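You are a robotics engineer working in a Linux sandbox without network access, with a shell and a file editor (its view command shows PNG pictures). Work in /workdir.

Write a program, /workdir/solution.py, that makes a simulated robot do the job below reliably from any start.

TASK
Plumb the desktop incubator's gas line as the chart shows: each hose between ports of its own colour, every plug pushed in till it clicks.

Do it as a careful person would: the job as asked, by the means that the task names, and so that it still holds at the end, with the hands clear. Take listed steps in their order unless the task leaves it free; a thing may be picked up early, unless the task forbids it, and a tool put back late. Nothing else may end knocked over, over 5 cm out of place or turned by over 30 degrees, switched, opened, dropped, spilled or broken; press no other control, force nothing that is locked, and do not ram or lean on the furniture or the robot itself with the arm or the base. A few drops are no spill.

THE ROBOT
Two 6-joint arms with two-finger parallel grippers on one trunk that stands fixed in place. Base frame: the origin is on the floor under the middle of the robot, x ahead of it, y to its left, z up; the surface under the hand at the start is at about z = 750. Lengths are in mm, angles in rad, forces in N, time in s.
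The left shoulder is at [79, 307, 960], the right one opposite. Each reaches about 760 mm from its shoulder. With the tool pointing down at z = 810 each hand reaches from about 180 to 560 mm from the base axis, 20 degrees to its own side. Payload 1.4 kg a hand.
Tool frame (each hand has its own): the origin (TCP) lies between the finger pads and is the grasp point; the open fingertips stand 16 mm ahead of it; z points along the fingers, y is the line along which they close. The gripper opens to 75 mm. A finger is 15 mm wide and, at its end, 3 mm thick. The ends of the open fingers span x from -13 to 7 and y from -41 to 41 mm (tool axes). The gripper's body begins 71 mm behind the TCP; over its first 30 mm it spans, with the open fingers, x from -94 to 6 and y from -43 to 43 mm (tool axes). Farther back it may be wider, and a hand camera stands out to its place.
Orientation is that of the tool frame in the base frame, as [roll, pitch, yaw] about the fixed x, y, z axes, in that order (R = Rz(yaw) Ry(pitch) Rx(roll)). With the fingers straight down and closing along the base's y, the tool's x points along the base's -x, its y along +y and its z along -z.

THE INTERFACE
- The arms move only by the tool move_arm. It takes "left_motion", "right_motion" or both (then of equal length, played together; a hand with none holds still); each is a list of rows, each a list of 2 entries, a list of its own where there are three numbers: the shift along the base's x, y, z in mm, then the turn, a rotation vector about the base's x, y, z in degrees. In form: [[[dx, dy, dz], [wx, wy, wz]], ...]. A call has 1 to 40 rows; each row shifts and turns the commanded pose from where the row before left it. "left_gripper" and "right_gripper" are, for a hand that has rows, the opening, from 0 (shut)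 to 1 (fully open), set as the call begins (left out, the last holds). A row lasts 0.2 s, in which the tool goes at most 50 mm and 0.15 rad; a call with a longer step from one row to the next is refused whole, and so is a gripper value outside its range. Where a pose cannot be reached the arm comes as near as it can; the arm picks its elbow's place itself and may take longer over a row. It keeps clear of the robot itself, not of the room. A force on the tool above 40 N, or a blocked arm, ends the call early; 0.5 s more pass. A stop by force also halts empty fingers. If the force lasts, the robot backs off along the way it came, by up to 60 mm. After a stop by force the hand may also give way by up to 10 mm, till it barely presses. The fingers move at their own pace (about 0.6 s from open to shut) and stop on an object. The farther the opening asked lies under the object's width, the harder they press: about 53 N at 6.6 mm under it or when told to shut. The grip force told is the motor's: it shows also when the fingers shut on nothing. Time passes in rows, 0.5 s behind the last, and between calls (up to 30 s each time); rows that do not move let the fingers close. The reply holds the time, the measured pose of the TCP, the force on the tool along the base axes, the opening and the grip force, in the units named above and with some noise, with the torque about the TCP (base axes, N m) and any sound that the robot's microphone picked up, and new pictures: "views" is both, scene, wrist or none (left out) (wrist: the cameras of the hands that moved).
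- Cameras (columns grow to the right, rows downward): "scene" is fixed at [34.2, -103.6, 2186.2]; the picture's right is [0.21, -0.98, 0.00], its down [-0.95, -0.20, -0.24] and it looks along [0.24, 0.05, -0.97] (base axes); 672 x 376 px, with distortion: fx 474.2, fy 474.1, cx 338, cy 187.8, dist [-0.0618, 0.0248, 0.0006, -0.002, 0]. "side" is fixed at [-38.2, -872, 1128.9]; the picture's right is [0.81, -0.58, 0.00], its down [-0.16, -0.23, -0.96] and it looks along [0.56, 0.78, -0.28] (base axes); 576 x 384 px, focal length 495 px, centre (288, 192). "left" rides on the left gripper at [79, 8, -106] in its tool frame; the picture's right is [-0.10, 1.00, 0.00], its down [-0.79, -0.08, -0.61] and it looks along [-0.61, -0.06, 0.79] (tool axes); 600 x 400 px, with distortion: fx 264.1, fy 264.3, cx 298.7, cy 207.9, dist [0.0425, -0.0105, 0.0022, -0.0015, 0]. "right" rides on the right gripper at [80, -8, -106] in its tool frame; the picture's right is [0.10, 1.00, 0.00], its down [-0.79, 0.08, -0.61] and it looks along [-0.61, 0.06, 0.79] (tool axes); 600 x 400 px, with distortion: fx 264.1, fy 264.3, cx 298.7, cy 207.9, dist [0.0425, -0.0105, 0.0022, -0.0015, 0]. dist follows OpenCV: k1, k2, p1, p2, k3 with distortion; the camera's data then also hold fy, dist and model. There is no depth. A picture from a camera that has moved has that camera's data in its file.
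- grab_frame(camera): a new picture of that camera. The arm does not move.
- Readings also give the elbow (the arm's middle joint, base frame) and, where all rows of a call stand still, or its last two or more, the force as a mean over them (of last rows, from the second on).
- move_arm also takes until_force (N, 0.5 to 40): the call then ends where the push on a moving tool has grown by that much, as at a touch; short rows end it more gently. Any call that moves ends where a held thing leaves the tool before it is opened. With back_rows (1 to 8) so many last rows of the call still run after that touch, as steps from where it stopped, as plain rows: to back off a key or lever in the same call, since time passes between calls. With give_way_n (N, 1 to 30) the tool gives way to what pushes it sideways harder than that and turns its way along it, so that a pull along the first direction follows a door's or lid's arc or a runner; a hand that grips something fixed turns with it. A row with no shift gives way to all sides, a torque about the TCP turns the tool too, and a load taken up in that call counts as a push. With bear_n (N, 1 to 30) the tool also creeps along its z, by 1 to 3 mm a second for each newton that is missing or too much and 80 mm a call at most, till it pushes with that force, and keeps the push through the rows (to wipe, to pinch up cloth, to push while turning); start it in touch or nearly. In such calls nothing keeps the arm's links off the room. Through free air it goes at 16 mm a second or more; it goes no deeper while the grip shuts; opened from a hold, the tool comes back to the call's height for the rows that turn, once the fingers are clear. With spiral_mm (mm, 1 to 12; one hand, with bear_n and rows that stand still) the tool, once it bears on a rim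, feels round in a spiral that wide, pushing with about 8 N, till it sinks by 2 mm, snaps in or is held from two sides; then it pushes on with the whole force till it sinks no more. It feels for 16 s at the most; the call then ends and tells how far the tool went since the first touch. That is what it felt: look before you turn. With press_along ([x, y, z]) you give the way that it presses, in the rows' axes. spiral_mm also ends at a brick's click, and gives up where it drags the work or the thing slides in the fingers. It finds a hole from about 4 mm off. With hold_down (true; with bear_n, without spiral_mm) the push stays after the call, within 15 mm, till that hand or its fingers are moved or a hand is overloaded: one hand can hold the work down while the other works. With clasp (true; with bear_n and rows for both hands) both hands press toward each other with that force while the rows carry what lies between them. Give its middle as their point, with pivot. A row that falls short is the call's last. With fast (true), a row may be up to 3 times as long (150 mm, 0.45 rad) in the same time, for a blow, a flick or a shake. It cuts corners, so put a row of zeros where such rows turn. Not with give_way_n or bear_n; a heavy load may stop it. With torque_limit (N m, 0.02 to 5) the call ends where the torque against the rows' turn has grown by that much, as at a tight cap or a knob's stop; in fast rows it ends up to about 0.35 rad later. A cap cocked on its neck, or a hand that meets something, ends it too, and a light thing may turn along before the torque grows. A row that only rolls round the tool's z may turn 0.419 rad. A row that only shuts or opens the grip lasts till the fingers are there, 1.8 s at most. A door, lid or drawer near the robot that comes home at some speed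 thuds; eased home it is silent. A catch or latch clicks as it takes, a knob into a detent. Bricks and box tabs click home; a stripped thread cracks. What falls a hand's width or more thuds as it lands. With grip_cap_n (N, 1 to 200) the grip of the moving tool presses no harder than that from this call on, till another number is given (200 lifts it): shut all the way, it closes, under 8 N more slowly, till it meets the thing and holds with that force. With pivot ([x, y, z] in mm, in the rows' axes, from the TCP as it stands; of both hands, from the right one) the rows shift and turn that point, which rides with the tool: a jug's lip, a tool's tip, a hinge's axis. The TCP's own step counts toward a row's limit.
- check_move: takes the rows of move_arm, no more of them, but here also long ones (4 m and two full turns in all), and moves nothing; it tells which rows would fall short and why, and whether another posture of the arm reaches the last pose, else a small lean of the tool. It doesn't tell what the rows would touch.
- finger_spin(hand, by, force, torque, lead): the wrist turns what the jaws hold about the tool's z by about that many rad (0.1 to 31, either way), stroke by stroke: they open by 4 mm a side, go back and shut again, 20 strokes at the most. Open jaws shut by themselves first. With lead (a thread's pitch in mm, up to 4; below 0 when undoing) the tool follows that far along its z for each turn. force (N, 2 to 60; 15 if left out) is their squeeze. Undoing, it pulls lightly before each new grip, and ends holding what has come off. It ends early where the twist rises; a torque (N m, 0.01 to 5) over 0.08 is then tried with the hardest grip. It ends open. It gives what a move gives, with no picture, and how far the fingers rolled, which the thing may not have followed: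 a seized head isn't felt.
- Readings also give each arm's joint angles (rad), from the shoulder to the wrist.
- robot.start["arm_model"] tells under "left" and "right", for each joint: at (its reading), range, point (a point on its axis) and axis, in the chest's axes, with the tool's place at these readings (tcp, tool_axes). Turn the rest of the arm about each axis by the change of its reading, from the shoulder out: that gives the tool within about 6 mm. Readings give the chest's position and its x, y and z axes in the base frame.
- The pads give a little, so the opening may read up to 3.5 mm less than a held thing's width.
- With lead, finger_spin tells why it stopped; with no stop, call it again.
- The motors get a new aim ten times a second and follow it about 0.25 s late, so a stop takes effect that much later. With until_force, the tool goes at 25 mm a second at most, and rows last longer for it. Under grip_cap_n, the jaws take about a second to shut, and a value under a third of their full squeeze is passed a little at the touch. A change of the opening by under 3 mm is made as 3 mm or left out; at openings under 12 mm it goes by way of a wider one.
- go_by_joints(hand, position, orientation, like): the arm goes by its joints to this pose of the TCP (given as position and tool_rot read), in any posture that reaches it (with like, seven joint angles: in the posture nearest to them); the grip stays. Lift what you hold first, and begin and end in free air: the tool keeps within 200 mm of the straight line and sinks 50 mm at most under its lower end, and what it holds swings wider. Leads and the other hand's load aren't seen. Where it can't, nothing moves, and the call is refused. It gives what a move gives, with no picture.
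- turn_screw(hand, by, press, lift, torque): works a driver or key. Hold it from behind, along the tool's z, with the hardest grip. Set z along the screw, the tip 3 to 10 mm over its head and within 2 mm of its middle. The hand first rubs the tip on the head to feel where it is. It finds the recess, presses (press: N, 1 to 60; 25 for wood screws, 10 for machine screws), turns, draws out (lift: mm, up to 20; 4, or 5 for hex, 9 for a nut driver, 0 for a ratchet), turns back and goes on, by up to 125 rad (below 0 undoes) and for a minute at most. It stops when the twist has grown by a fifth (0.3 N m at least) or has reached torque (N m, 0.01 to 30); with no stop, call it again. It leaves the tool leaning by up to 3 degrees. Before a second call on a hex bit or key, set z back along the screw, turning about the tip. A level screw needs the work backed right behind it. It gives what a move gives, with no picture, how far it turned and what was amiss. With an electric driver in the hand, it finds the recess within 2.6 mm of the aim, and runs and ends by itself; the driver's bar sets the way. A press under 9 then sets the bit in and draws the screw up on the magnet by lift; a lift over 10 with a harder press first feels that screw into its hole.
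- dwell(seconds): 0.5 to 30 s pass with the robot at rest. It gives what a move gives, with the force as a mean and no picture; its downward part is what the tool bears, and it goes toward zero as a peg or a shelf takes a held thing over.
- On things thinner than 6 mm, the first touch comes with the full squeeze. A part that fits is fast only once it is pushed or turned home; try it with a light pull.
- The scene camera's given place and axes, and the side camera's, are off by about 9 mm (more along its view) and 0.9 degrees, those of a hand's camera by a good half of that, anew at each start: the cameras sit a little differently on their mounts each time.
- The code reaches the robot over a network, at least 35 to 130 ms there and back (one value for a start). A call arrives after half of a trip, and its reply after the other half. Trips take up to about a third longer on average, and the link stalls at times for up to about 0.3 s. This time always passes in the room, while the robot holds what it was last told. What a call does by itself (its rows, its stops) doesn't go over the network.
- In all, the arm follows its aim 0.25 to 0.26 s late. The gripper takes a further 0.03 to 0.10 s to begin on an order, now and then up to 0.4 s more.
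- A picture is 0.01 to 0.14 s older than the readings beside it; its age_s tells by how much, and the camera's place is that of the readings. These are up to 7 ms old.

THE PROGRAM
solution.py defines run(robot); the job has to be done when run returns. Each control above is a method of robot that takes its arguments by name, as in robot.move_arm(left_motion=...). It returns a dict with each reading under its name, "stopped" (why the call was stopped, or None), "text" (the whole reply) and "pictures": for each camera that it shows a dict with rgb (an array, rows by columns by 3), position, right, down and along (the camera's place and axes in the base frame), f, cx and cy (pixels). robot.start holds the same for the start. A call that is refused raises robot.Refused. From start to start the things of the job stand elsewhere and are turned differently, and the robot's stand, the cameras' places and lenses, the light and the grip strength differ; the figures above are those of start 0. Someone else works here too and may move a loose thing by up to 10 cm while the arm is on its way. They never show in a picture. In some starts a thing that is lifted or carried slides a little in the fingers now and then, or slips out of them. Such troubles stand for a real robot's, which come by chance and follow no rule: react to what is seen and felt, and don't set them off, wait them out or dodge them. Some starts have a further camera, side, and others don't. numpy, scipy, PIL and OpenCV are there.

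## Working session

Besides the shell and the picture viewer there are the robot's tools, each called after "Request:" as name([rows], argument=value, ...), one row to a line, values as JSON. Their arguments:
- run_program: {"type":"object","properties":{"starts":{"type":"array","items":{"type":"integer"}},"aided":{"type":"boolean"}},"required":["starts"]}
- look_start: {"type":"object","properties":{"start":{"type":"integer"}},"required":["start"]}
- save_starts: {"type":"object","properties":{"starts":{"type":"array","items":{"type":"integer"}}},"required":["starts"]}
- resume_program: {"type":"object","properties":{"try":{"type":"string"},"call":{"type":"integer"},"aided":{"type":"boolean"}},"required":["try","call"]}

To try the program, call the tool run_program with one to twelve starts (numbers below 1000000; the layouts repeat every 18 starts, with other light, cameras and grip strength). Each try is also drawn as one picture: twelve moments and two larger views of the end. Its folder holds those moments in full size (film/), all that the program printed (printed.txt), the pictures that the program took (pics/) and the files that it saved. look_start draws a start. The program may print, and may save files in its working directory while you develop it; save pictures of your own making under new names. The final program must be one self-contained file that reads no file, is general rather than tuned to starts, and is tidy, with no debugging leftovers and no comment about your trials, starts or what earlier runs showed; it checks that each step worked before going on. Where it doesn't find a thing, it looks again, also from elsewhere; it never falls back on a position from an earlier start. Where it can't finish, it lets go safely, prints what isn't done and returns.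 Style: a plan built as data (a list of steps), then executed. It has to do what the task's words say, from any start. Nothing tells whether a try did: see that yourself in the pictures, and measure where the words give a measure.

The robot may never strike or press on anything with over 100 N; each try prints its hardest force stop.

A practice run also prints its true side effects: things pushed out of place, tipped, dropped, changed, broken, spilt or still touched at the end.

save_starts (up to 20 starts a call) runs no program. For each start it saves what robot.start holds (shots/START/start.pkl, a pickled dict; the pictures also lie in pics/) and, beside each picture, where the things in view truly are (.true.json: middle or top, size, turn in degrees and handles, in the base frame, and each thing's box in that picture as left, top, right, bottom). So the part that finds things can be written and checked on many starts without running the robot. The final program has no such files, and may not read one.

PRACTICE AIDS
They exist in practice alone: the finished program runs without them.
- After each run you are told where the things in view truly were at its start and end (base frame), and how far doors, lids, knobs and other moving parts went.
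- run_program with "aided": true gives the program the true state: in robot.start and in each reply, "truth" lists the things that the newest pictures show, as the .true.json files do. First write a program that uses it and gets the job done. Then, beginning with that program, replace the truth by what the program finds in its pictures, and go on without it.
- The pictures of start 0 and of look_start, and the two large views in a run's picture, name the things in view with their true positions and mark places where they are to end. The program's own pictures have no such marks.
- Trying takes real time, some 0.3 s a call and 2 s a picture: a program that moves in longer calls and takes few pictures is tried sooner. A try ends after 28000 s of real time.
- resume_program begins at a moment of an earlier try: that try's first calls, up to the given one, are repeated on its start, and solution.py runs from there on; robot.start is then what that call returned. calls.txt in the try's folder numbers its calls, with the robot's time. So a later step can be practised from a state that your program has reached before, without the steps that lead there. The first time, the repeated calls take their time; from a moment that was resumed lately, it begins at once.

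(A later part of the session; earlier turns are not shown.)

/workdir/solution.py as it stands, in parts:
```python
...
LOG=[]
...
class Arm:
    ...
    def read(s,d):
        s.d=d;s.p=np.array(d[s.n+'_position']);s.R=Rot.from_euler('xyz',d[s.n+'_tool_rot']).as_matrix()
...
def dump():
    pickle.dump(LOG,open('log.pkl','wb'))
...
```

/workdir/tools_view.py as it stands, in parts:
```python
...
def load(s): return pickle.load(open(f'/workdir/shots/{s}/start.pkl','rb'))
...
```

```bash
cd /workdir && ls -la && cat exp_base.py kin.py e3base.py e6.py
```

```text
total 112
drwxr-xr-x  7 agent agent 4096 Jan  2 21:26 .
drwxr-xr-x 22 root  root  4096 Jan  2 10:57 ..
-rw-r--r--  1 agent agent 1531 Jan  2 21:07 align.py
-rw-r--r--  1 agent agent 1876 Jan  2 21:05 ba.py
-rw-r--r--  1 agent agent 1229 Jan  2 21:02 e1.py
-rw-r--r--  1 agent agent 1892 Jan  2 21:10 e2.py
-rw-r--r--  1 agent agent 1093 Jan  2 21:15 e3.py
-rw-r--r--  1 agent agent 3940 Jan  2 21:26 e3base.py
-rw-r--r--  1 agent agent  676 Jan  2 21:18 e4.py
-rw-r--r--  1 agent agent 1609 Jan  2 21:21 e5.py
-rw-r--r--  1 agent agent 2289 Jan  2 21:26 e6.py
-rw-r--r--  1 agent agent 1505 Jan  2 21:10 exp_base.py
-rw-r--r--  1 agent agent 1750 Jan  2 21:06 fitk.py
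-rw-r--r--  1 agent agent 1175 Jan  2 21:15 fitk2.py
-rw-r--r--  1 agent agent 1160 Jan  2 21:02 geo.py
-rw-r--r--  1 agent agent 1069 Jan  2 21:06 kin.py
drwxr-xr-x  2 agent agent 4096 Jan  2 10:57 pics
-rw-r--r--  1 agent agent 1348 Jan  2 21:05 rect.py
drwxr-xr-x  8 agent agent 4096 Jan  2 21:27 runs
-rw-r--r--  1 agent agent 2231 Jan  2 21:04 sfm.py
drwxr-xr-x 20 agent agent 4096 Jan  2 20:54 shots
-rw-r--r--  1 agent agent 8803 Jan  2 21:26 solution.py
drwxr-xr-x  3 agent agent 4096 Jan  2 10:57 start0
-rw-r--r--  1 agent agent 1351 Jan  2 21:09 tips.py
drwxr-xr-x  2 agent agent 4096 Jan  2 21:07 tmp
-rw-r--r--  1 agent agent 1464 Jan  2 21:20 tools_view.py
import numpy as np, cv2, pickle, time
from scipy.spatial.transform import Rotation as Rot
LOG=[]
def tool(yaw,pitch):
    return Rot.from_euler('z',yaw,degrees=True).as_matrix()@Rot.from_euler('y',-pitch,degrees=True).as_matrix()@np.diag([-1.,1,-1])
def rv(R): return Rot.from_matrix(R).as_rotvec()
class Arm:
    def __init__(s,robot,n):
        s.r=robot;s.n=n;s.read(robot.start);s.cp=s.p.copy();s.cR=s.R.copy()
    def read(s,d):
        s.d=d;s.p=np.array(d[s.n+'_position']);s.R=Rot.from_euler('xyz',d[s.n+'_tool_rot']).as_matrix()
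    def call(s,rows,tag='',grip=None,quiet=False,**k):
        a={s.n+'_motion':rows}
        if grip is not None:a[s.n+'_gripper']=grip
        d=s.r.move_arm(**a,**k);s.read(d)
        for r in rows:
            s.cp=s.cp+r[0];s.cR=Rot.from_rotvec(r[1],degrees=True).as_matrix()@s.cR
        LOG.append(dict(tag=tag,arm=s.n,cp=s.cp.copy(),cR=s.cR.copy(),d=d))
        quiet or print(len(LOG)-1,tag,s.n,'t',d['t'],'p',s.p,'lag',(s.p-s.cp).round(1),np.degrees(rv(s.R@s.cR.T)).round(1),'F',d[s.n+'_ft_force'],'gap',d[s.n+'_finger_gap'],d['stopped'],{k:v for k,v in d.items() if 'sound' in k})
        return d
    def go(s,p,R=None,step=30,hold=1,**k):
        R=s.cR if R is None else R
        dp=np.array(p,float)-s.cp;w=rv(R@s.cR.T)
        n=int(max(1,np.ceil(np.linalg.norm(dp)/step),np.ceil(np.linalg.norm(w)/.12)))
        return s.call([[list(dp/n),list(np.degrees(w)/n)]]*n+[[[0,0,0],[0,0,0]]]*hold,**k)
def dump():
    pickle.dump(LOG,open('log.pkl','wb'))
import numpy as np
from scipy.spatial.transform import Rotation as Rot
def rv(R): return Rot.from_matrix(R).as_rotvec()
def ex(w): return Rot.from_rotvec(w).as_matrix()
J6=[0,1,3,4,5,6]
class Kin:
    def __init__(s,start,n):
        m=start['arm_model'][n];s.q0=np.array(m['at'])[J6];s.pt=np.array(m['point'])[J6]+[0,0,960.];s.ax=np.array(m['axis'])[J6]
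        s.ax/=np.linalg.norm(s.ax,axis=1,keepdims=True)
        s.p0=np.array(m['tcp'])+[0,0,960.];u,_,vt=np.linalg.svd(np.array(m['tool_axes']).T);s.R0=u@vt;s.rng=np.array(m['range'])[J6]
    def fk(s,q):
        R=np.eye(3);t=np.zeros(3);A=[];B=[]
        for a,p,d in zip(s.ax,s.pt,q-s.q0):
            A.append(R@a);B.append(R@p+t);E=ex(a*d);t=t+R@(p-E@p);R=R@E
        p=R@s.p0+t;A=np.array(A);s.B=np.array(B)
        return p,R@s.R0,np.vstack([np.cross(A,p-s.B).T,A.T])
    def ik(s,p,R,q):
        q=q.copy()
        for _ in range(30):
            pp,RR,J=s.fk(q);e=np.r_[p-pp,rv(R@RR.T)];d=np.linalg.solve(J,e);q+=d*min(1,.3/max(1e-9,abs(d).max()))
            if abs(d).max()<1e-7:break
        return q
CAL={}
CAL['left']= [[0.01398, -0.00623, 0.00202, -0.02497, 0.04494, 0.05221], [78.64423, 7.19782, -107.69341], [-0.51085, -0.55029, 1.60611]]
CAL['right']= [[0.01264, 0.00453, 0.00239, -0.0437, 0.03978, -0.03486], [80.55271, -12.70809, -106.41245], [-0.5406, -0.48913, 1.4088]]
np.set_printoptions(precision=1,suppress=True,linewidth=170)
TIP=np.array([6,0,16.])
class A2(Arm):
    def __init__(s,robot,n):
        Arm.__init__(s,robot,n);s.k=Kin(robot.start,n);s.dq=np.array(CAL[n][0]);s.qc=s.q();s.cp,s.cR,_=s.k.fk(s.qc)
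        D=np.array([10,20,20,20,16,20])*1e-3;s.hi=D.copy();s.lo=-D
    def q(s): return np.array(s.d[s.n+'_joint angles'])[J6]
    def true(s):
        q=s.k.ik(s.p,s.R,s.q());return s.k.fk(q+s.dq)[:2]
    def path(s,qs,**k):
        rows=[];p,R=s.cp,s.cR
        for q in qs:
            p2,R2,_=s.k.fk(q);rows.append([list(p2-p),list(np.degrees(rv(R2@R.T)))]);p,R=p2,R2
        s.qc=qs[-1];d=s.call(rows,quiet=True,**k);LOG[-1]['qc']=s.qc.copy()
        x=[l for l in d['text'].split('\n') if not l.startswith(('left','right','chest','t:'))]
        if x: print('   >>',x)
        return d
    def travel(s,p,R,step=25,**k):
        p0,R0=s.true();w=rv(R@R0.T);n=int(max(2,np.ceil(np.linalg.norm(p-p0)/step),np.ceil(np.linalg.norm(w)/.1)))
        qs=[];q=s.q()+s.dq
        for t in np.linspace(0,1,n+1)[1:]:
            q=s.k.ik(p0+(p-p0)*t,ex(w*t)@R0,q);qs.append(q-s.dq+(s.hi+s.lo)/2)
        return s.path(qs,**k)
    def place(s,p,R,n=3,tag='',tol=.6,**k):
        qd=s.k.ik(p,R,s.q()+s.dq)-s.dq
        for i in range(n):
            q=s.q();e=qd-q;mid=(s.hi+s.lo)/2
            lag=np.where(e>.001,s.hi,np.where(e<-.001,s.lo,mid));m=int(np.ceil(np.linalg.norm(p-s.true()[0])/6))
            qs=[q+e*t+lag for t in np.linspace(0,1,m+1)[1:]]
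            s.path(qs+[qs[-1]]*2+[qd+mid],tag=tag,**k)
            r=qd-s.q();s.hi+=np.where(e>.001,np.clip(r,-.008,.008),0);s.lo+=np.where(e<-.001,np.clip(r,-.008,.008),0)
            pp,RR=s.true();print(tag,i,'t',s.d['t'],'err',pp-p,np.degrees(rv(RR@R.T)),'q',-1000*r,'hi',1000*s.hi,'lo',1000*s.lo,'F',s.d[s.n+'_ft_force'])
            if np.linalg.norm(pp-p)<tol: break
    def snap(s,tag,cams=None):
        for c in cams or [s.n]:
            d=s.r.grab_frame(camera=c);LOG.append(dict(tag=tag,cam=c,d=d,last=s.d));print('pic',len(LOG)-1,tag,c)
    def grip(s,g,n=4,**k):
        d=s.path([s.qc]*n,grip=g,tag='grip',**k);print('gap',d[s.n+'_finger_gap'],d[s.n+'_grip_force'],s.true()[0])
    def settle(s,p,R,n=3,tag='',tol=.8,**k):
        qd=s.k.ik(p,R,s.q()+s.dq)-s.dq
        D=np.array([8,24,-20,18,17,15])*1e-3
        if not hasattr(s,'bias'): s.bias=np.zeros(6)
        for i in range(n):
            q=qd+s.bias;m=int(np.ceil(np.linalg.norm(p-s.true()[0])/8))
            seq=[a*(-1)**i for i,a in enumerate(np.linspace(1.7,.7,10)) for _ in range(2)]
            s.path(list(np.linspace(s.qc,q,m+1)[1:])+[q+D*a for a in seq]+[q],tag=tag,**k)
            r=qd-s.k.ik(s.p,s.R,s.q());s.bias+=.7*np.clip(r,-.015,.015)
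            pp,RR=s.true();print(tag,i,'t',s.d['t'],'err',pp-p,np.degrees(rv(RR@R.T)),'q',-1000*r,'bias',1000*s.bias,'F',s.d[s.n+'_ft_force'])
            if np.linalg.norm(pp-p)<tol: break
    def show(s,tag,G,port):
        p,R=s.true();ax=R@tool(0,32).T[:,0];q=s.k.ik(s.p,s.R,s.q())
        print(tag,'t',s.d['t'],'c',p+R@G-port,'tip',p+R@G+24*ax-port,'rot',np.degrees(rv(R@tool(0,32).T)),'lag',1000*(q-s.qc),'F',s.d[s.n+'_ft_force'],s.d[s.n+'_wrist_torque'],s.d[s.n+'_finger_gap'],s.d['stopped'])
KP=np.array([80,80,80,10,10,10.]);DK=np.array([6,20,16,14,14,12])*1e-3
def fine(s,qs,**k):
    out=[];q=s.qc
    for t in qs:
        p,R,_=s.k.fk(q);p2,R2,_=s.k.fk(t);m=int(max(1,np.ceil(np.linalg.norm(p2-p)/45),np.ceil(np.linalg.norm(rv(R2@R.T))/.135)))
        out+=list(np.linspace(q,t,m+1)[1:]);q=t
    return s.path(out,**k)
def spring(s,q,T,F):
    p,R,J=s.k.fk(q+s.dq);r=R@T
    return (J[:3].T@F+J[3:].T@np.cross(r,F))/1000/KP
def run(robot):
    LOG.append(dict(tag='start',d=robot.start));rng=np.random.default_rng(1)
    L,R=A2(robot,'left'),A2(robot,'right')
    try:
        L.travel(np.array([400,330,930.]),tool(-30,20))
        R.travel(np.array([400,-60,900.]),tool(0,32),grip=.42)
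        c=np.array([467,-14,758.]);Q=tool(-7,32);ax=np.array([np.cos(np.radians(-7)),np.sin(np.radians(-7)),0])
        g=c-1*ax+[0,0,-8]-Q@TIP
        R.travel(g+[-15,0,50],Q);R.settle(g+[-8,0,20],Q,tag='above',n=1);R.bias*=0
        R.travel(g+[0,0,-9],Q,step=5);print(R.true()[0]-g);R.snap('at')
        R.grip(0)
        p,Q=R.true();G=(c-p)@Q;G[1]=0;print('G',G)
        R.travel(p+[-20,0,45],Q,step=12)
        port=np.array([505.8,66,789.7]);Q=tool(0,32);T=G+Q.T@[27,0,0]
        R.travel(port-[25,0,-8]-Q@T,Q,step=12)
        L.travel(np.array([440,270,860.]),tool(-60,25));L.travel(np.array([455,230,820.]),tool(-70,28),step=12)
        def tip():
            p,Q=R.true();return p+Q@T-port
        bias=np.zeros(6)
        def probe(off,F=2.5):
            qt=R.k.ik(port+[0,*off]-Q@T,Q,R.q())-R.dq;qb=R.k.ik(port+[-14,*off]-Q@T,Q,qt)-R.dq
            s=np.sign(qt-qb);lag=DK*s+bias;qb=qt-s*np.maximum(abs(qt-qb),.015)
            qs=[qb-DK*s]*3+list(np.linspace(qb,qt,6)+lag)+[qt+lag+spring(R,qt,T,[f,0,0]) for f in (F/2,F,F,F)]
            fine(R,qs,tag='probe');LOG[-1]['tip']=tip()
            print('probe',off,'tip',tip(),'d',tip()[1:]-off,'q',1000*(R.k.ik(R.p,R.R,qt)-qt),'F',R.d['right_ft_force'])
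            return qt
        for i in range(5): probe(np.zeros(2))
        R.snap('p',['right','left'])
        corr=tip()[1:];best=[]
        for i in range(45):
            off=rng.uniform(-4,4,2)-corr*.7;probe(off);best.append((tip()[0],*off))
            if tip()[0]>3 and sum(b[0]>3 for b in best)<3: R.snap('in',['right','left'])
        best=np.array(best);off=best[best[:,0]>best[:,0].max()-2,1:].mean(0)
        for i in range(5):
            qt=probe(off)
            if tip()[0]>2: break
        for F in list(range(4,30,2))+[20,12,5,0]:
            q=R.k.ik(port+[max(0,tip()[0]),*tip()[1:]]-Q@T,Q,R.q())-R.dq
            fine(R,[q+spring(R,q,T,[F,0,0])]*3,tag='push');R.show(f'F{F}',G,port)
            if R.d['stopped']: break
        R.snap('end',['right','left'])
    finally:
        dump()
```

```bash
cd /workdir && cat tools_view.py geo.py tips.py && ls runs runs/007* shots | head -100
```

```text
import pickle, numpy as np, cv2, sys, json
def load(s): return pickle.load(open(f'/workdir/shots/{s}/start.pkl','rb'))
def save(name,rgb,scale=1):
    im=cv2.resize(rgb,None,fx=scale,fy=scale,interpolation=cv2.INTER_CUBIC) if scale!=1 else rgb
    cv2.imwrite(name,cv2.cvtColor(im,cv2.COLOR_RGB2BGR))
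def log(run):
    import glob
    return pickle.load(open(glob.glob(f'/workdir/runs/{run}*/log.pkl')[0],'rb'))
def grid(ims,n):
    ims=list(ims)
    while len(ims)%n: ims.append(np.zeros_like(ims[0]))
    return np.vstack([np.hstack(ims[i:i+n]) for i in range(0,len(ims),n)])
def up(im): return np.ascontiguousarray(im[::-1,::-1])
def plot(series,w=900,h=260,ylim=None,xs=None,title=''):
    im=np.full((h,w,3),255,np.uint8);cols=[(200,0,0),(0,130,0),(0,0,220),(200,120,0),(150,0,150),(0,150,150),(0,0,0)]
    lo,hi=ylim or (min(map(np.min,series)),max(map(np.max,series)))
    st=10**np.floor(np.log10((hi-lo)/2.5))
    for y in np.arange(np.ceil(lo/st)*st,hi,st):
        v=int(h-8-(y-lo)/(hi-lo)*(h-16));cv2.line(im,(30,v),(w,v),(225,225,225));cv2.putText(im,f'{y:g}',(0,v+3),0,.35,(0,0,0))
    for s,c in zip(series,cols):
        x=np.arange(len(s)) if xs is None else np.array(xs);x=(x-x.min())/(x.max()-x.min())*(w-40)+35
        P=np.c_[x,h-8-(np.array(s)-lo)/(hi-lo)*(h-16)].astype(np.int32);cv2.polylines(im,[P],False,c,1,cv2.LINE_AA)
        for p in P: cv2.circle(im,tuple(map(int,p)),1,c,-1)
    cv2.putText(im,title,(40,14),0,.5,(0,0,0));return im
import numpy as np, cv2
from scipy.spatial.transform import Rotation as Rot
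class Cam:
    def __init__(s,p):
        s.rgb=p.get('rgb'); s.c=np.array(p['position'],float)
        M=np.array([p['right'],p['down'],p['along']],float).T
        u,_,vt=np.linalg.svd(M); s.R=u@vt
        s.K=np.array([[p['f'],0,p['cx']],[0,p.get('fy',p['f']),p['cy']],[0,0,1.]]); s.d=np.array(p.get('dist',[0]*5),float)
    def proj(s,P):
        q=(np.asarray(P,float).reshape(-1,3)-s.c)@s.R
        x,y=q[:,0]/q[:,2],q[:,1]/q[:,2]; r=x*x+y*y; k1,k2,p1,p2,k3=s.d
        g=1+k1*r+k2*r*r+k3*r**3
        return np.c_[(x*g+2*p1*x*y+p2*(r+2*x*x))*s.K[0,0]+s.K[0,2],(y*g+p1*(r+2*y*y)+2*p2*x*y)*s.K[1,1]+s.K[1,2]]
    def ray(s,uv):
        n=cv2.undistortPoints(np.asarray(uv,float).reshape(-1,1,2),s.K,s.d).reshape(-1,2)
        v=np.c_[n,np.ones(len(n))]@s.R.T
        return v/np.linalg.norm(v,axis=1,keepdims=True)
    def onz(s,uv,z):
        v=s.ray(uv); return s.c+v*((z-s.c[2])/v[:,2])[:,None]
def tri(cams,uvs):
    A=np.zeros((3,3));b=np.zeros(3)
    for c,uv in zip(cams,uvs):
        v=c.ray(uv)[0];M=np.eye(3)-np.outer(v,v);A+=M;b+=M@c.c
    return np.linalg.solve(A,b)
from geo import *; from tools_view import *
def find_tip(grey,guess):
    Z=4;x0,y0=int(guess[0])-28,int(guess[1])-28
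    g=cv2.resize(grey[y0:y0+70,x0:x0+57].astype(np.float32),None,fx=Z,fy=Z,interpolation=cv2.INTER_CUBIC)
    dark=np.percentile(g[-40:],20);light=np.percentile(g[:100],50)
    if light<100: return None
    m=cv2.morphologyEx((g<(dark+light)/2).astype(np.uint8),cv2.MORPH_OPEN,np.ones((7,7)))
    n,lab=cv2.connectedComponents(m);k=np.bincount(lab[-1][lab[-1]>0]).argmax()
    v,u=np.nonzero(lab==k);top=v.min();near=v<top+3*Z
    if top==0 or not 40<near.sum()<400 or not 1100<(v<top+12*Z).sum()<2600: return None
    return np.array([(u[near].mean()+.5)/Z-.5+x0,top/Z-.5+y0])
if __name__=='__main__':
  for n in ('left','right'):
    O=[]
    for s in range(18):
        d=load(s);c=Cam(d['pictures'][n]);p=np.array(d[n+'_position']);R=Rot.from_euler('xyz',d[n+'_tool_rot']).as_matrix();o=[]
        for sg in (1,-1):
            t=find_tip(c.rgb.max(2),c.proj(p+R@[4,sg*40,16])[0])
            if t is None: o.append([np.nan]*3);continue
            v=c.ray(t)[0]@R;c0=(c.c-p)@R;o.append(c0+v*(16-c0[2])/v[2])
        O.append(np.ravel(o))
    O=np.array(O);print(n,np.sum(~np.isnan(O),0),np.nanmean(O,0).round(1),np.nanstd(O,0).round(1),np.nanmean(O[:,1]-O[:,4]),np.nanstd(O[:,1]-O[:,4]));print(O[:,[0,1,3,4]].round(0).tolist())
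runs:
002_start0
003_start0
004_start0
005_start1
006_start0
007_start0

runs/007_start0:
calls.txt
film
film.png
log.pkl
pics
printed.txt
solution.py

shots:
0
1
10
11
12
13
14
15
16
17
2
3
4
5
6
7
8
9
```

```bash
cd /workdir && cat runs/007_start0/printed.txt | cut -c1-220 | head -90; tail -5 runs/007_start0/calls.txt | cut -c1-600
```

```text
above 0 t 12.4 err [-1.7 -1.3 -3.5] [-0.4  0.4 -0.1] q [0.8 6.3 2.1 1.3 1.8 1.3] bias [-0.6 -4.4 -1.5 -0.9 -1.2 -0.9] F [-0.6, -0.4, -0.6]
[-6.6 -1.1 -3.1]
pic 6 at right
gap 15.0 53.0 [459.6 -11.8 764.9]
G [-2.8  0.   9.9]
probe [0. 0.] tip [-4.1  0.9  1.1] d [0.9 1.1] q [  4.  -11.1  13.7   0.9  -7.1  -3.5] F [-8.7, -4.9, -0.5]
probe [0. 0.] tip [-3.3 -2.6 -0. ] d [-2.6 -0. ] q [ 1.8 -2.2 -1.3 20.8  2.5  0.9] F [-7.2, -5.4, 1.2]
probe [0. 0.] tip [-3.3 -2.9 -0.1] d [-2.9 -0.1] q [ 2.2 -4.6  4.7 15.4  5.1 -1.9] F [-8.0, -5.1, 1.3]
probe [0. 0.] tip [-4.2  1.9  1.1] d [1.9 1.1] q [ 6.2 -6.   3.7  8.  -4.9 -0.9] F [-9.1, -5.7, 0.3]
probe [0. 0.] tip [-4.3  0.6 -1.5] d [ 0.6 -1.5] q [ 4.9 -3.   7.5  4.9 -4.1 -1.7] F [-8.5, -6.2, -0.3]
pic 17 p right
pic 18 p left
probe [-0.3  4.6] tip [-4.3  0.7  3. ] d [ 1.  -1.6] q [ 5.6  2.2 -3.1 13.9 -3.4 -0.7] F [-3.9, -0.4, 1.5]
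probe [-3.2  4.6] tip [-4.1 -1.2  4.1] d [ 2.1 -0.5] q [ 6.7  2.1 -6.5 14.9 -2.9  1.1] F [-9.9, -5.3, 0.4]
probe [-1.9  0.4] tip [-4.1  0.1  1. ] d [2.1 0.6] q [ 6.9 -4.9  4.5  5.5 -2.4  1.2] F [-9.5, -5.2, 0.9]
probe [2.2 0.3] tip [-4.4  4.9 -0.9] d [ 2.6 -1.2] q [ 7.4 -3.1  8.8 -2.  -3.9  1.2] F [-8.8, -6.6, 0.2]
probe [-0.  -2.7] tip [-4.2  2.1 -3.3] d [ 2.1 -0.6] q [ 6.8 -6.6 13.6 -5.1 -2.7  1.8] F [-8.0, -5.6, 1.4]
probe [1.6 1.3] tip [-4.5  2.6 -0.7] d [ 1. -2.] q [ 5.5  1.4  0.3 10.5 -4.2 -1. ] F [-9.1, -6.2, 0.3]
probe [-1.8  3.3] tip [-4.2  0.6  2.4] d [ 2.4 -0.9] q [ 6.3 -0.1 -0.1  7.6 -6.1 -0.3] F [-10.0, -5.5, 0.9]
probe [-2.   0.7] tip [-3.2 -3.  -0.3] d [-1. -1.] q [ 5.1  2.4 -4.2 17.2  7.9  6.6] F [-8.7, -5.9, 1.9]
probe [-3.3  0.3] tip [-3.2 -3.1 -0.5] d [ 0.2 -0.8] q [ 5.3 -1.5  4.   5.7  3.6  2.6] F [-7.5, -3.6, 1.0]
probe [-2.8 -0.9] tip [-3.1 -3.1 -0.6] d [-0.3  0.3] q [ 4.7 -3.9  4.1  8.3  4.   2.1] F [-8.4, -4.1, 0.3]
probe [ 1.6 -0.7] tip [-4.5  3.8 -3.3] d [ 2.2 -2.6] q [ 7.2  2.4  2.4  4.1 -3.1  2.8] F [-7.8, -6.1, 1.2]
probe [-0.5  4.9] tip [-4.2  1.3  0.8] d [ 1.8 -4.1] q [ 6.9  4.   5.6 -0.8 -1.7  4.2] F [-7.4, -4.3, 0.3]
probe [3.3 2.8] tip [-4.6  6.1  1.4] d [ 2.9 -1.4] q [ 7.9 -3.   9.5 -2.8 -3.8  3.5] F [-6.7, -3.1, 1.1]
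probe [-0.1 -0.7] tip [-4.6  2.1 -3.7] d [ 2.2 -2.9] q [ 7.4  1.3  6.2  0.2 -2.6  7. ] F [-5.3, -2.4, -0.1]
probe [-3.1  4.8] tip [-4.3 -1.6  2.3] d [ 1.5 -2.5] q [ 6.7  0.8  5.   2.9 -1.6  4. ] F [-7.0, -5.1, 1.1]
probe [-0.3 -2. ] tip [-4.5  1.4 -3.7] d [ 1.7 -1.7] q [ 7.5  1.3  0.6  8.5 -0.   5.4] F [-8.5, -4.5, 0.3]
probe [0.6 3.3] tip [-4.4  3.4  0.4] d [ 2.8 -2.8] q [ 7.6  2.7  3.4  0.7 -3.7  4.2] F [-6.5, -3.8, -0.1]
probe [0.5 4.4] tip [-4.4  2.7  1.2] d [ 2.2 -3.2] q [ 7.3  2.9  4.1  1.2 -2.3  2.6] F [-7.4, -4.4, -0.3]
probe [-4.1  1.3] tip [-3.6 -2.8 -0.7] d [ 1.3 -1.9] q [ 6.5 -1.8 10.1 -3.5  1.8  5.9] F [-7.4, -4.8, 0.7]
probe [-0.7 -2.5] tip [-3.7 -2.7 -1.1] d [-2.   1.4] q [ 5.9 -8.3  8.7 12.1 12.3  6.3] F [-7.8, -5.4, 2.4]
probe [0.7 3.9] tip [-4.5  3.4  0.4] d [ 2.7 -3.5] q [ 8.7  3.7  4.6 -1.  -0.1  7.9] F [-5.4, -2.8, 0.4]
probe [ 0.3 -0.9] tip [-4.6  4.1 -3.6] d [ 3.8 -2.7] q [  9.4  -1.5  13.3 -11.3  -2.5   7. ] F [-8.6, -4.4, 0.9]
probe [2.3 1.1] tip [-4.5  5.  -2.9] d [ 2.7 -4. ] q [ 8.4  3.3  7.8 -4.7 -1.   7.4] F [-8.9, -4.6, 0.9]
probe [-0.3  3.1] tip [-4.5  2.2 -1.5] d [ 2.5 -4.6] q [ 8.8  6.1  4.3 -1.9  1.1  7.6] F [-9.5, -5.8, 1.3]
probe [-3.2  3.6] tip [-3.7 -2.9 -0.3] d [ 0.3 -3.9] q [ 5.6 -0.3 14.7 -7.2  2.9 13. ] F [-7.5, -6.0, 1.2]
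probe [1.1 3.3] tip [-4.5  4.3 -1.2] d [ 3.3 -4.6] q [ 10.1   3.6  11.2 -10.8   2.4   9.7] F [-9.1, -5.7, -0.2]
probe [-2.9  3.5] tip [-4.5  0.1 -0.8] d [ 3.  -4.3] q [  8.8   0.2  16.5 -14.8  -1.1   5.2] F [-6.3, -1.9, 0.8]
probe [-2.9 -2.3] tip [-4.7  0.8 -8. ] d [ 3.6 -5.7] q [ 8.5  6.6  7.9 -9.2 -5.  10.5] F [-8.7, -5.9, 0.5]
probe [2.4 3.9] tip [-4.5  5.8 -1.7] d [ 3.4 -5.6] q [ 8.   6.4  7.9 -8.7 -4.7  8.6] F [-7.5, -2.4, 0.5]
probe [2.6 0.8] tip [-4.7  5.6 -3.8] d [ 3.  -4.6] q [ 8.6  2.9 11.1 -9.  -2.4  7.1] F [-5.7, -1.7, 1.2]
probe [-2.2 -2.9] tip [-4.5  0.5 -6.5] d [ 2.7 -3.6] q [ 8.2  5.3  1.1  2.4 -1.5  9.8] F [-9.5, -6.4, 0.6]
probe [0.8 2.8] tip [-4.5  3.3 -2.6] d [ 2.5 -5.3] q [  7.5   1.   18.4 -16.4  -2.8  10.7] F [-9.4, -5.2, 0.8]
probe [ 2.3 -0.7] tip [-4.6  5.2 -5.4] d [ 2.9 -4.7] q [ 10.   -1.4  22.8 -21.5   2.9  10. ] F [-8.3, -4.4, 1.1]
probe [-2.7  2.2] tip [-4.7  0.1 -4.4] d [ 2.8 -6.5] q [ 10.2   7.5  11.1 -11.6   4.1  14.3] F [-9.0, -6.0, 0.3]
probe [2.  4.7] tip [-4.5  5.4 -0.7] d [ 3.4 -5.4] q [  9.5   3.8  14.1 -15.   -0.   10.6] F [-9.2, -5.7, 0.7]
probe [-3.2  0.9] tip [-4.8 -0.7 -6.6] d [ 2.5 -7.5] q [  8.6   7.5  14.1 -14.9  -0.7   9.3] F [-9.4, -5.5, 0.1]
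probe [2.8 0.4] tip [-4.8  4.1 -7.4] d [ 1.3 -7.8] q [ 7.2 10.   8.4 -5.6 -0.6  8.6] F [-9.1, -5.8, -0.1]
probe [ 0.3 -2.8] tip [-4.8  3.4 -8.8] d [ 3.1 -6. ] q [  9.4   2.6  18.9 -19.   -0.3  13. ] F [-7.6, -4.3, 1.3]
probe [1.  4.4] tip [-4.7  3.7 -3.3] d [ 2.7 -7.7] q [ 10.    6.9  17.6 -19.3   3.8  13.6] F [-8.7, -5.0, -0.1]
probe [2.2 4.1] tip [-4.7  4.9 -2.9] d [ 2.6 -7. ] q [  9.8   6.5  14.9 -15.2   3.4  14.7] F [-7.8, -5.4, 0.4]
probe [ 0.9 -1. ] tip [-4.6  4.8 -8.7] d [ 3.9 -7.7] q [  9.7  11.2   8.  -13.5  -1.6  12.7] F [-5.4, -1.9, 0.8]
probe [ 1.7 -1.3] tip [-4.8  5.5 -7.9] d [ 3.7 -6.6] q [ 10.6   3.9  19.8 -22.8   1.1  12.6] F [-7.1, -4.5, 0.8]
probe [ 2.2 -2.5] tip [-4.5  6.5 -8.3] d [ 4.2 -5.8] q [ 10.9   5.7  13.  -17.4   1.5  13.9] F [-8.8, -4.7, 0.2]
probe [ 2.2 -1.6] tip [ -4.7   4.1 -10.2] d [ 1.9 -8.6] q [  7.6   6.7  20.2 -20.6  -1.   14.6] F [-6.4, -3.5, 0.6]
probe [-1.4 -0.4] tip [-4.9  1.6 -8.2] d [ 3.  -7.7] q [ 11.4   8.6  14.9 -17.4   6.2  17.6] F [-7.9, -4.3, 0.2]
probe [-0.1  1.2] tip [-4.6  4.8 -6.5] d [ 5.  -7.7] q [ 11.4  12.6   6.2 -14.8  -0.3  15.2] F [-8.4, -5.7, 0.8]
probe [-0.1  1.2] tip [-5.   3.3 -5.7] d [ 3.5 -6.9] q [ 12.5   4.   22.1 -24.3   7.9  18.8] F [-7.3, -5.4, 0.0]
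probe [-0.1  1.2] tip [-4.7  4.2 -6.5] d [ 4.3 -7.7] q [ 11.5   8.8  14.6 -21.    2.6  16.5] F [-5.6, -2.7, 0.1]
probe [-0.1  1.2] tip [-4.7  4.  -6.9] d [ 4.1 -8.1] q [ 12.1   8.6  17.4 -24.    5.3  19.4] F [-7.3, -5.2, 0.6]
probe [-0.1  1.2] tip [-4.6  2.2 -9.1] d [  2.3 -10.3] q [  9.8  10.   22.9 -27.9   5.2  20.3] F [-8.0, -5.7, 0.6]
F4 t 204.7 c [-31.3   2.9  -8.9] tip [-7.3  2.6 -8.9] rot [ 0.3 -0.1 -0.7] lag [ 25.5  -7.   36.5  57.  -39.4  20.4] F [-8.3, -3.8, 1.4] [0.04, 0.14, 0.02] 15.0 None
F6 t 206.0 c [-30.6   3.1  -8.5] tip [-6.6  2.8 -8.5] rot [ 0.3 -0.1 -0.7] lag [ 33.6  -2.4  38.4  92.2 -62.3  19.3] F [-11.9, -7.6, 2.1] [0.1, -0.03, -0.02] 15.0 None
F8 t 207.2 c [-30.1   3.   -8.5] tip [-6.1  2.6 -8.5] rot [ 0.4 -0.2 -0.9] lag [ 41.9   1.   45.  123.3 -84.   20.8] F [-13.0, -4.8, 2.3] [0.01, 0.06, 0.0] 15.0 None
F10 t 208.4 c [-29.6   2.9  -8.4] tip [-5.6  2.6 -8.3] rot [ 0.5 -0.3 -0.9] lag [  50.8    3.9   51.5  153.7 -105.8   21.4] F [-15.0, -6.4, 1.2] [0.04, 0.09, -0.02] 15.0 None
F12 t 209.8 c [-28.8   3.   -8.3] tip [-4.8  2.6 -8.1] rot [ 0.5 -0.4 -1. ] lag [  59.7    9.4   53.4  187.5 -126.2   22.5] F [-14.5, -4.0, 0.4] [0.03, 0.2, -0.05] 15.0 None
F14 t 211.1 c [-28.2   2.9  -7.8] tip [-4.2  2.5 -7.6] rot [ 0.6 -0.5 -1. ] lag [  68.    10.9   61.6  216.7 -148.7   21.5] F [-17.8, -5.2, 0.7] [0.06, 0.16, 0.0] 15.0 None
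F16 t 212.3 c [-27.4   3.1  -7.8] tip [-3.4  2.7 -7.6] rot [ 0.7 -0.5 -1.1] lag [  76.2   17.2   63.1  249.8 -172.2   22. ] F [-18.3, -3.3, 1.3] [0.03, 0.25, -0.04] 15.0 None
F18 t 213.6 c [-26.9   3.   -7.7] tip [-2.9  2.5 -7.4] rot [ 0.6 -0.6 -1.2] lag [  85.2   20.8   67.6  283.5 -191.9   23.4] F [-19.1, -4.6, 0.9] [0.04, 0.27, -0.01] 15.0 None
F20 t 214.8 c [-26.    2.7  -7.3] tip [-2.   2.1 -7. ] rot [ 0.7 -0.7 -1.3] lag [  93.2   24.2   72.   316.2 -214.3   24.3] F [-18.6, -1.8, 0.1] [0.01, 0.29, -0.03] 15.0 None
F22 t 216.1 c [-25.4   2.8  -7.2] tip [-1.4  2.2 -6.9] rot [ 0.7 -0.8 -1.4] lag [ 103.9   27.6   79.2  347.7 -233.8   26.3] F [-21.2, -2.2, -0.7] [0.0, 0.26, -0.06] 15.0 None
F24 t 217.3 c [-24.6   2.3  -7. ] tip [-0.6  1.7 -6.6] rot [ 0.7 -0.9 -1.4] lag [ 112.5   27.9   90.1  377.1 -254.8   25.1] F [-22.7, 0.0, -0.6] [-0.03, 0.31, -0.09] 15.0 None
F26 t 218.6 c [-23.7   2.3  -6.9] tip [ 0.3  1.7 -6.5] rot [ 0.7 -0.9 -1.5] lag [ 122.2   33.7   91.3  413.8 -275.9   26.7] F [-26.4, -1.7, -0.3] [0.03, 0.34, 0.0] 15.0 None
F28 t 219.8 c [-23.1   2.1  -6.5] tip [ 0.9  1.5 -6. ] rot [ 0.7 -1.  -1.4] lag [ 132.    33.3  102.9  443.6 -296.5   25.7] F [-29.7, -1.5, 0.1] [-0.01, 0.27, -0.07] 15.0 None
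F20 t 221.3 c [-25.7   2.4  -7.3] tip [-1.7  2.  -7.1] rot [ 0.5 -0.6 -1. ] lag [  98.6   20.    84.8  313.4 -211.8   23.6] F [-27.5, -7.7, 0.2] [0.13, 0.05, -0.07] 15.0 None
F12 t 222.7 c [-28.6   2.8  -8. ] tip [-4.6  2.5 -7.8] rot [ 0.2 -0.4 -0.7] lag [  62.1    9.9   55.7  186.5 -124.6   17.3] F [-15.5, -4.4, 2.2] [0.12, -0.04, -0.04] 15.0 None
F5 t 224.2 c [-31.1   2.9  -8.4] tip [-7.1  2.7 -8.4] rot [ 0.1 -0.1 -0.3] lag [ 30.1  -2.6  36.8  73.8 -50.3  12.7] F [-8.6, -2.4, 3.2] [0.04, -0.08, 0.0] 15.0 None
F0 t 225.4 c [-32.7   3.1 -13.2] tip [ -8.7   3.1 -13.3] rot [-0.1  0.3 -0.1] lag [  7.9  -3.5  24.4 -11.8   1.7   9.7] F [-2.6, -3.2, 0.6] [-0.04, 0.06, 0.04] 15.0 None
pic 86 end right
pic 87 end left
83 222.7 s move_arm
84 224.2 s move_arm
85 225.4 s move_arm
86 225.5 s grab_frame
87 225.7 s grab_frame
```

View /workdir/runs/007_start0/film.png

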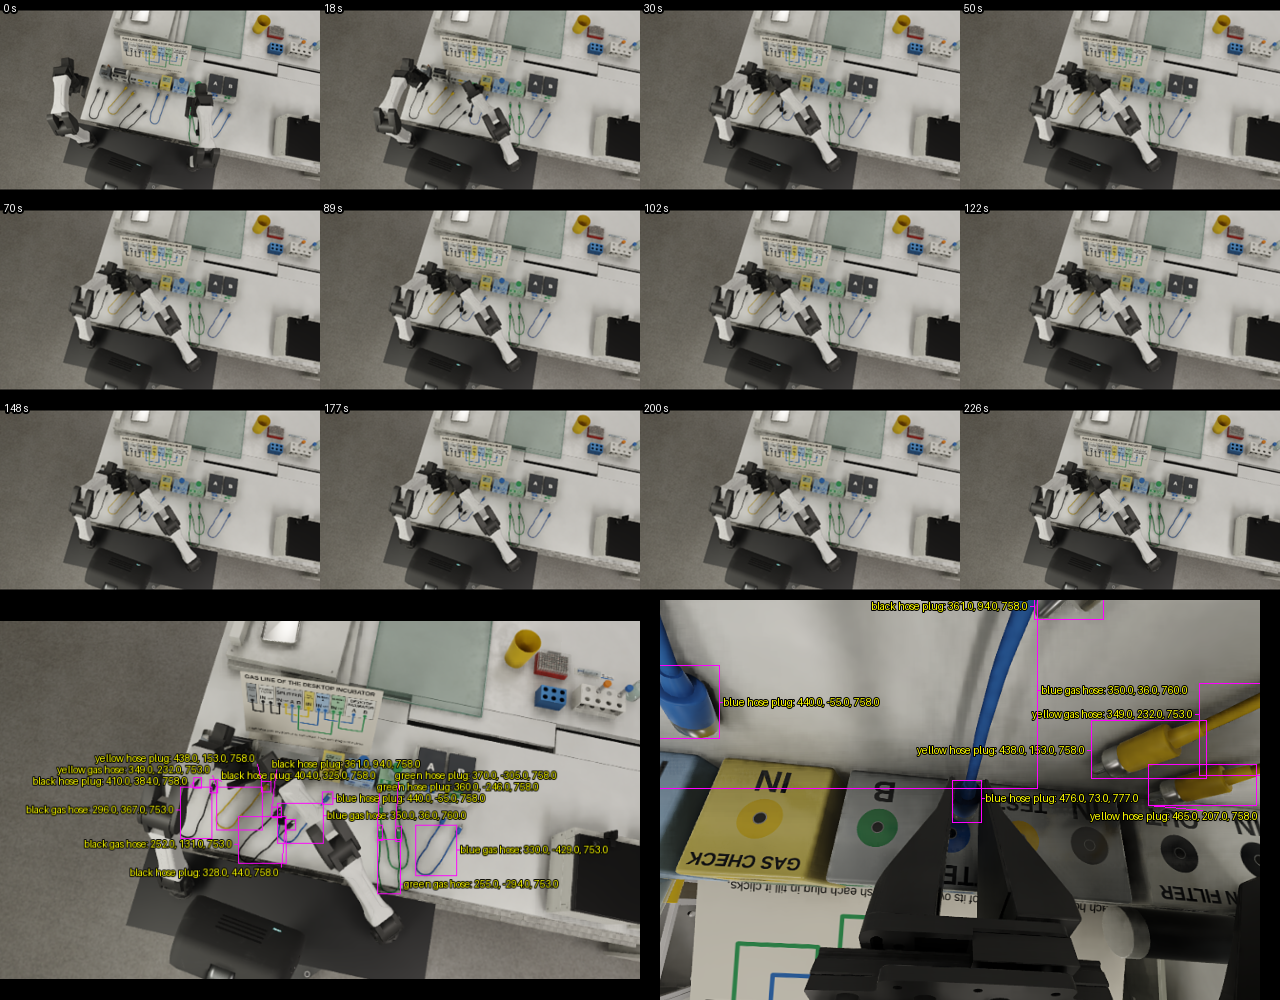

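```bash
cd /workdir && cat > replay.py <<'E'
import pickle,numpy as np,io,contextlib,os
from scipy.spatial.transform import Rotation as Rot
L=pickle.load(open('runs/007_start0/log.pkl','rb'))
class Fake:
    def __init__(s): s.start=L[0]['d'];s.i=0;s.calls=[]
    def move_arm(s,**k): s.i+=1;s.calls.append((k,L[s.i]));return L[s.i]['d']
    def grab_frame(s,**k): s.i+=1;return L[s.i]['d']
g={};exec(open('runs/007_start0/solution.py').read().replace("pickle.dump(LOG,open('log.pkl','wb'))","pass"),g)
f=Fake()
with contextlib.redirect_stdout(io.StringIO()): g['run'](f)
C=[(np.array(k['right_motion']),l) for k,l in f.calls if 'right_motion' in k]
pickle.dump([(r,{k:v for k,v in l.items()}) for r,l in C],open('tmp/rows7.pkl','wb'))
np.set_printoptions(precision=2,suppress=True,linewidth=170)
for nd in (0,1,2,3):
    dp=sum((r.round(nd)-r)[:,0].sum(0) for r,l in C);dw=sum((r.round(nd)-r)[:,1].sum(0) for r,l in C);print(nd,dp,dw)
print(C[12][0].reshape(-1,6))
# order of turns
R1=np.eye(3);W=np.zeros(3)
for r,l in C[8:60]:
    Ra=np.eye(3)
    for w in r[:,1]: Ra=Rot.from_rotvec(w,degrees=True).as_matrix()@Ra
    Rb=Rot.from_rotvec(r[:,1].sum(0),degrees=True).as_matrix();W+=Rot.from_matrix(Rb@Ra.T).as_rotvec(degrees=True)
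print(W)
print(L[14]['d']['text'])
E
python replay.py
```

```text
0 [107.   -57.26  78.7 ] [ 56.81 -53.21 -50.11]
1 [ -3.1    1.94 -11.8 ] [ 6.71 10.39 -5.01]
2 [-0.03  0.27 -0.09] [ 0.08 -0.01 -0.75]
3 [-0.    0.01 -0.01] [-0.   -0.   -0.04]
[[-28.34   2.88  11.02  -0.26   0.41  -0.01]
 [  0.     0.     0.     0.     0.     0.  ]
 [  0.     0.     0.     0.     0.     0.  ]
 [ -0.89  -4.4  -13.36  -1.11   2.52   1.09]
 [  2.64   0.23  -0.05   0.07   0.06   0.03]
 [  2.63   0.19  -0.06   0.07   0.06   0.03]
 [  2.61   0.15  -0.06   0.07   0.05   0.03]
 [  2.6    0.12  -0.07   0.07   0.05   0.03]
 [  2.59   0.08  -0.07   0.07   0.05   0.03]
 [  8.08   0.28   3.52   0.51  -1.6   -0.62]
 [  8.03   0.15   3.71   0.51  -1.59  -0.64]
 [  0.     0.     0.     0.     0.     0.  ]
 [  0.     0.     0.     0.     0.     0.  ]]
[ 0.31  0.41 -0.72]
t: 33.4
left_position: [444.5, 234.4, 820.8]
left_tool_rot: [-3.106, 0.494, 1.918]
left_ft_force: [-5.0, -0.2, 0.6]
left_mean force: [-4.38, 0.42, 0.37]
left_wrist_torque: [0.05, 0.06, 0.06]
left_finger_gap: 75.0
left_grip_force: 0.1
left_joint angles: [0.07, 0.506, 0.0, 1.848, 0.607, 1.107, -1.121]
left_elbow: [207.0, 290.0, 1191.0]
right_position: [462.0, 58.3, 796.1]
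right_tool_rot: [3.14, 0.499, 3.115]
right_ft_force: [-8.0, -5.1, 1.3]
right_mean force: [-7.86, -4.92, 1.09]
right_wrist_torque: [0.02, -0.09, -0.05]
right_finger_gap: 15.0
right_grip_force: 53.3
right_joint angles: [0.782, 0.991, 0.0, 1.108, 0.679, 1.923, 0.742]
right_elbow: [231.1, -130.0, 1104.2]
right joints allow a turn about the tool's z of: [1.222, -1.92]
chest position: [-0.2, -0.0, 960.0]
chest axes: [[1.0, 0.0, 0.0001], [0.0, 1.0, 0.0], [-0.0001, 0.0, 1.0]]
```

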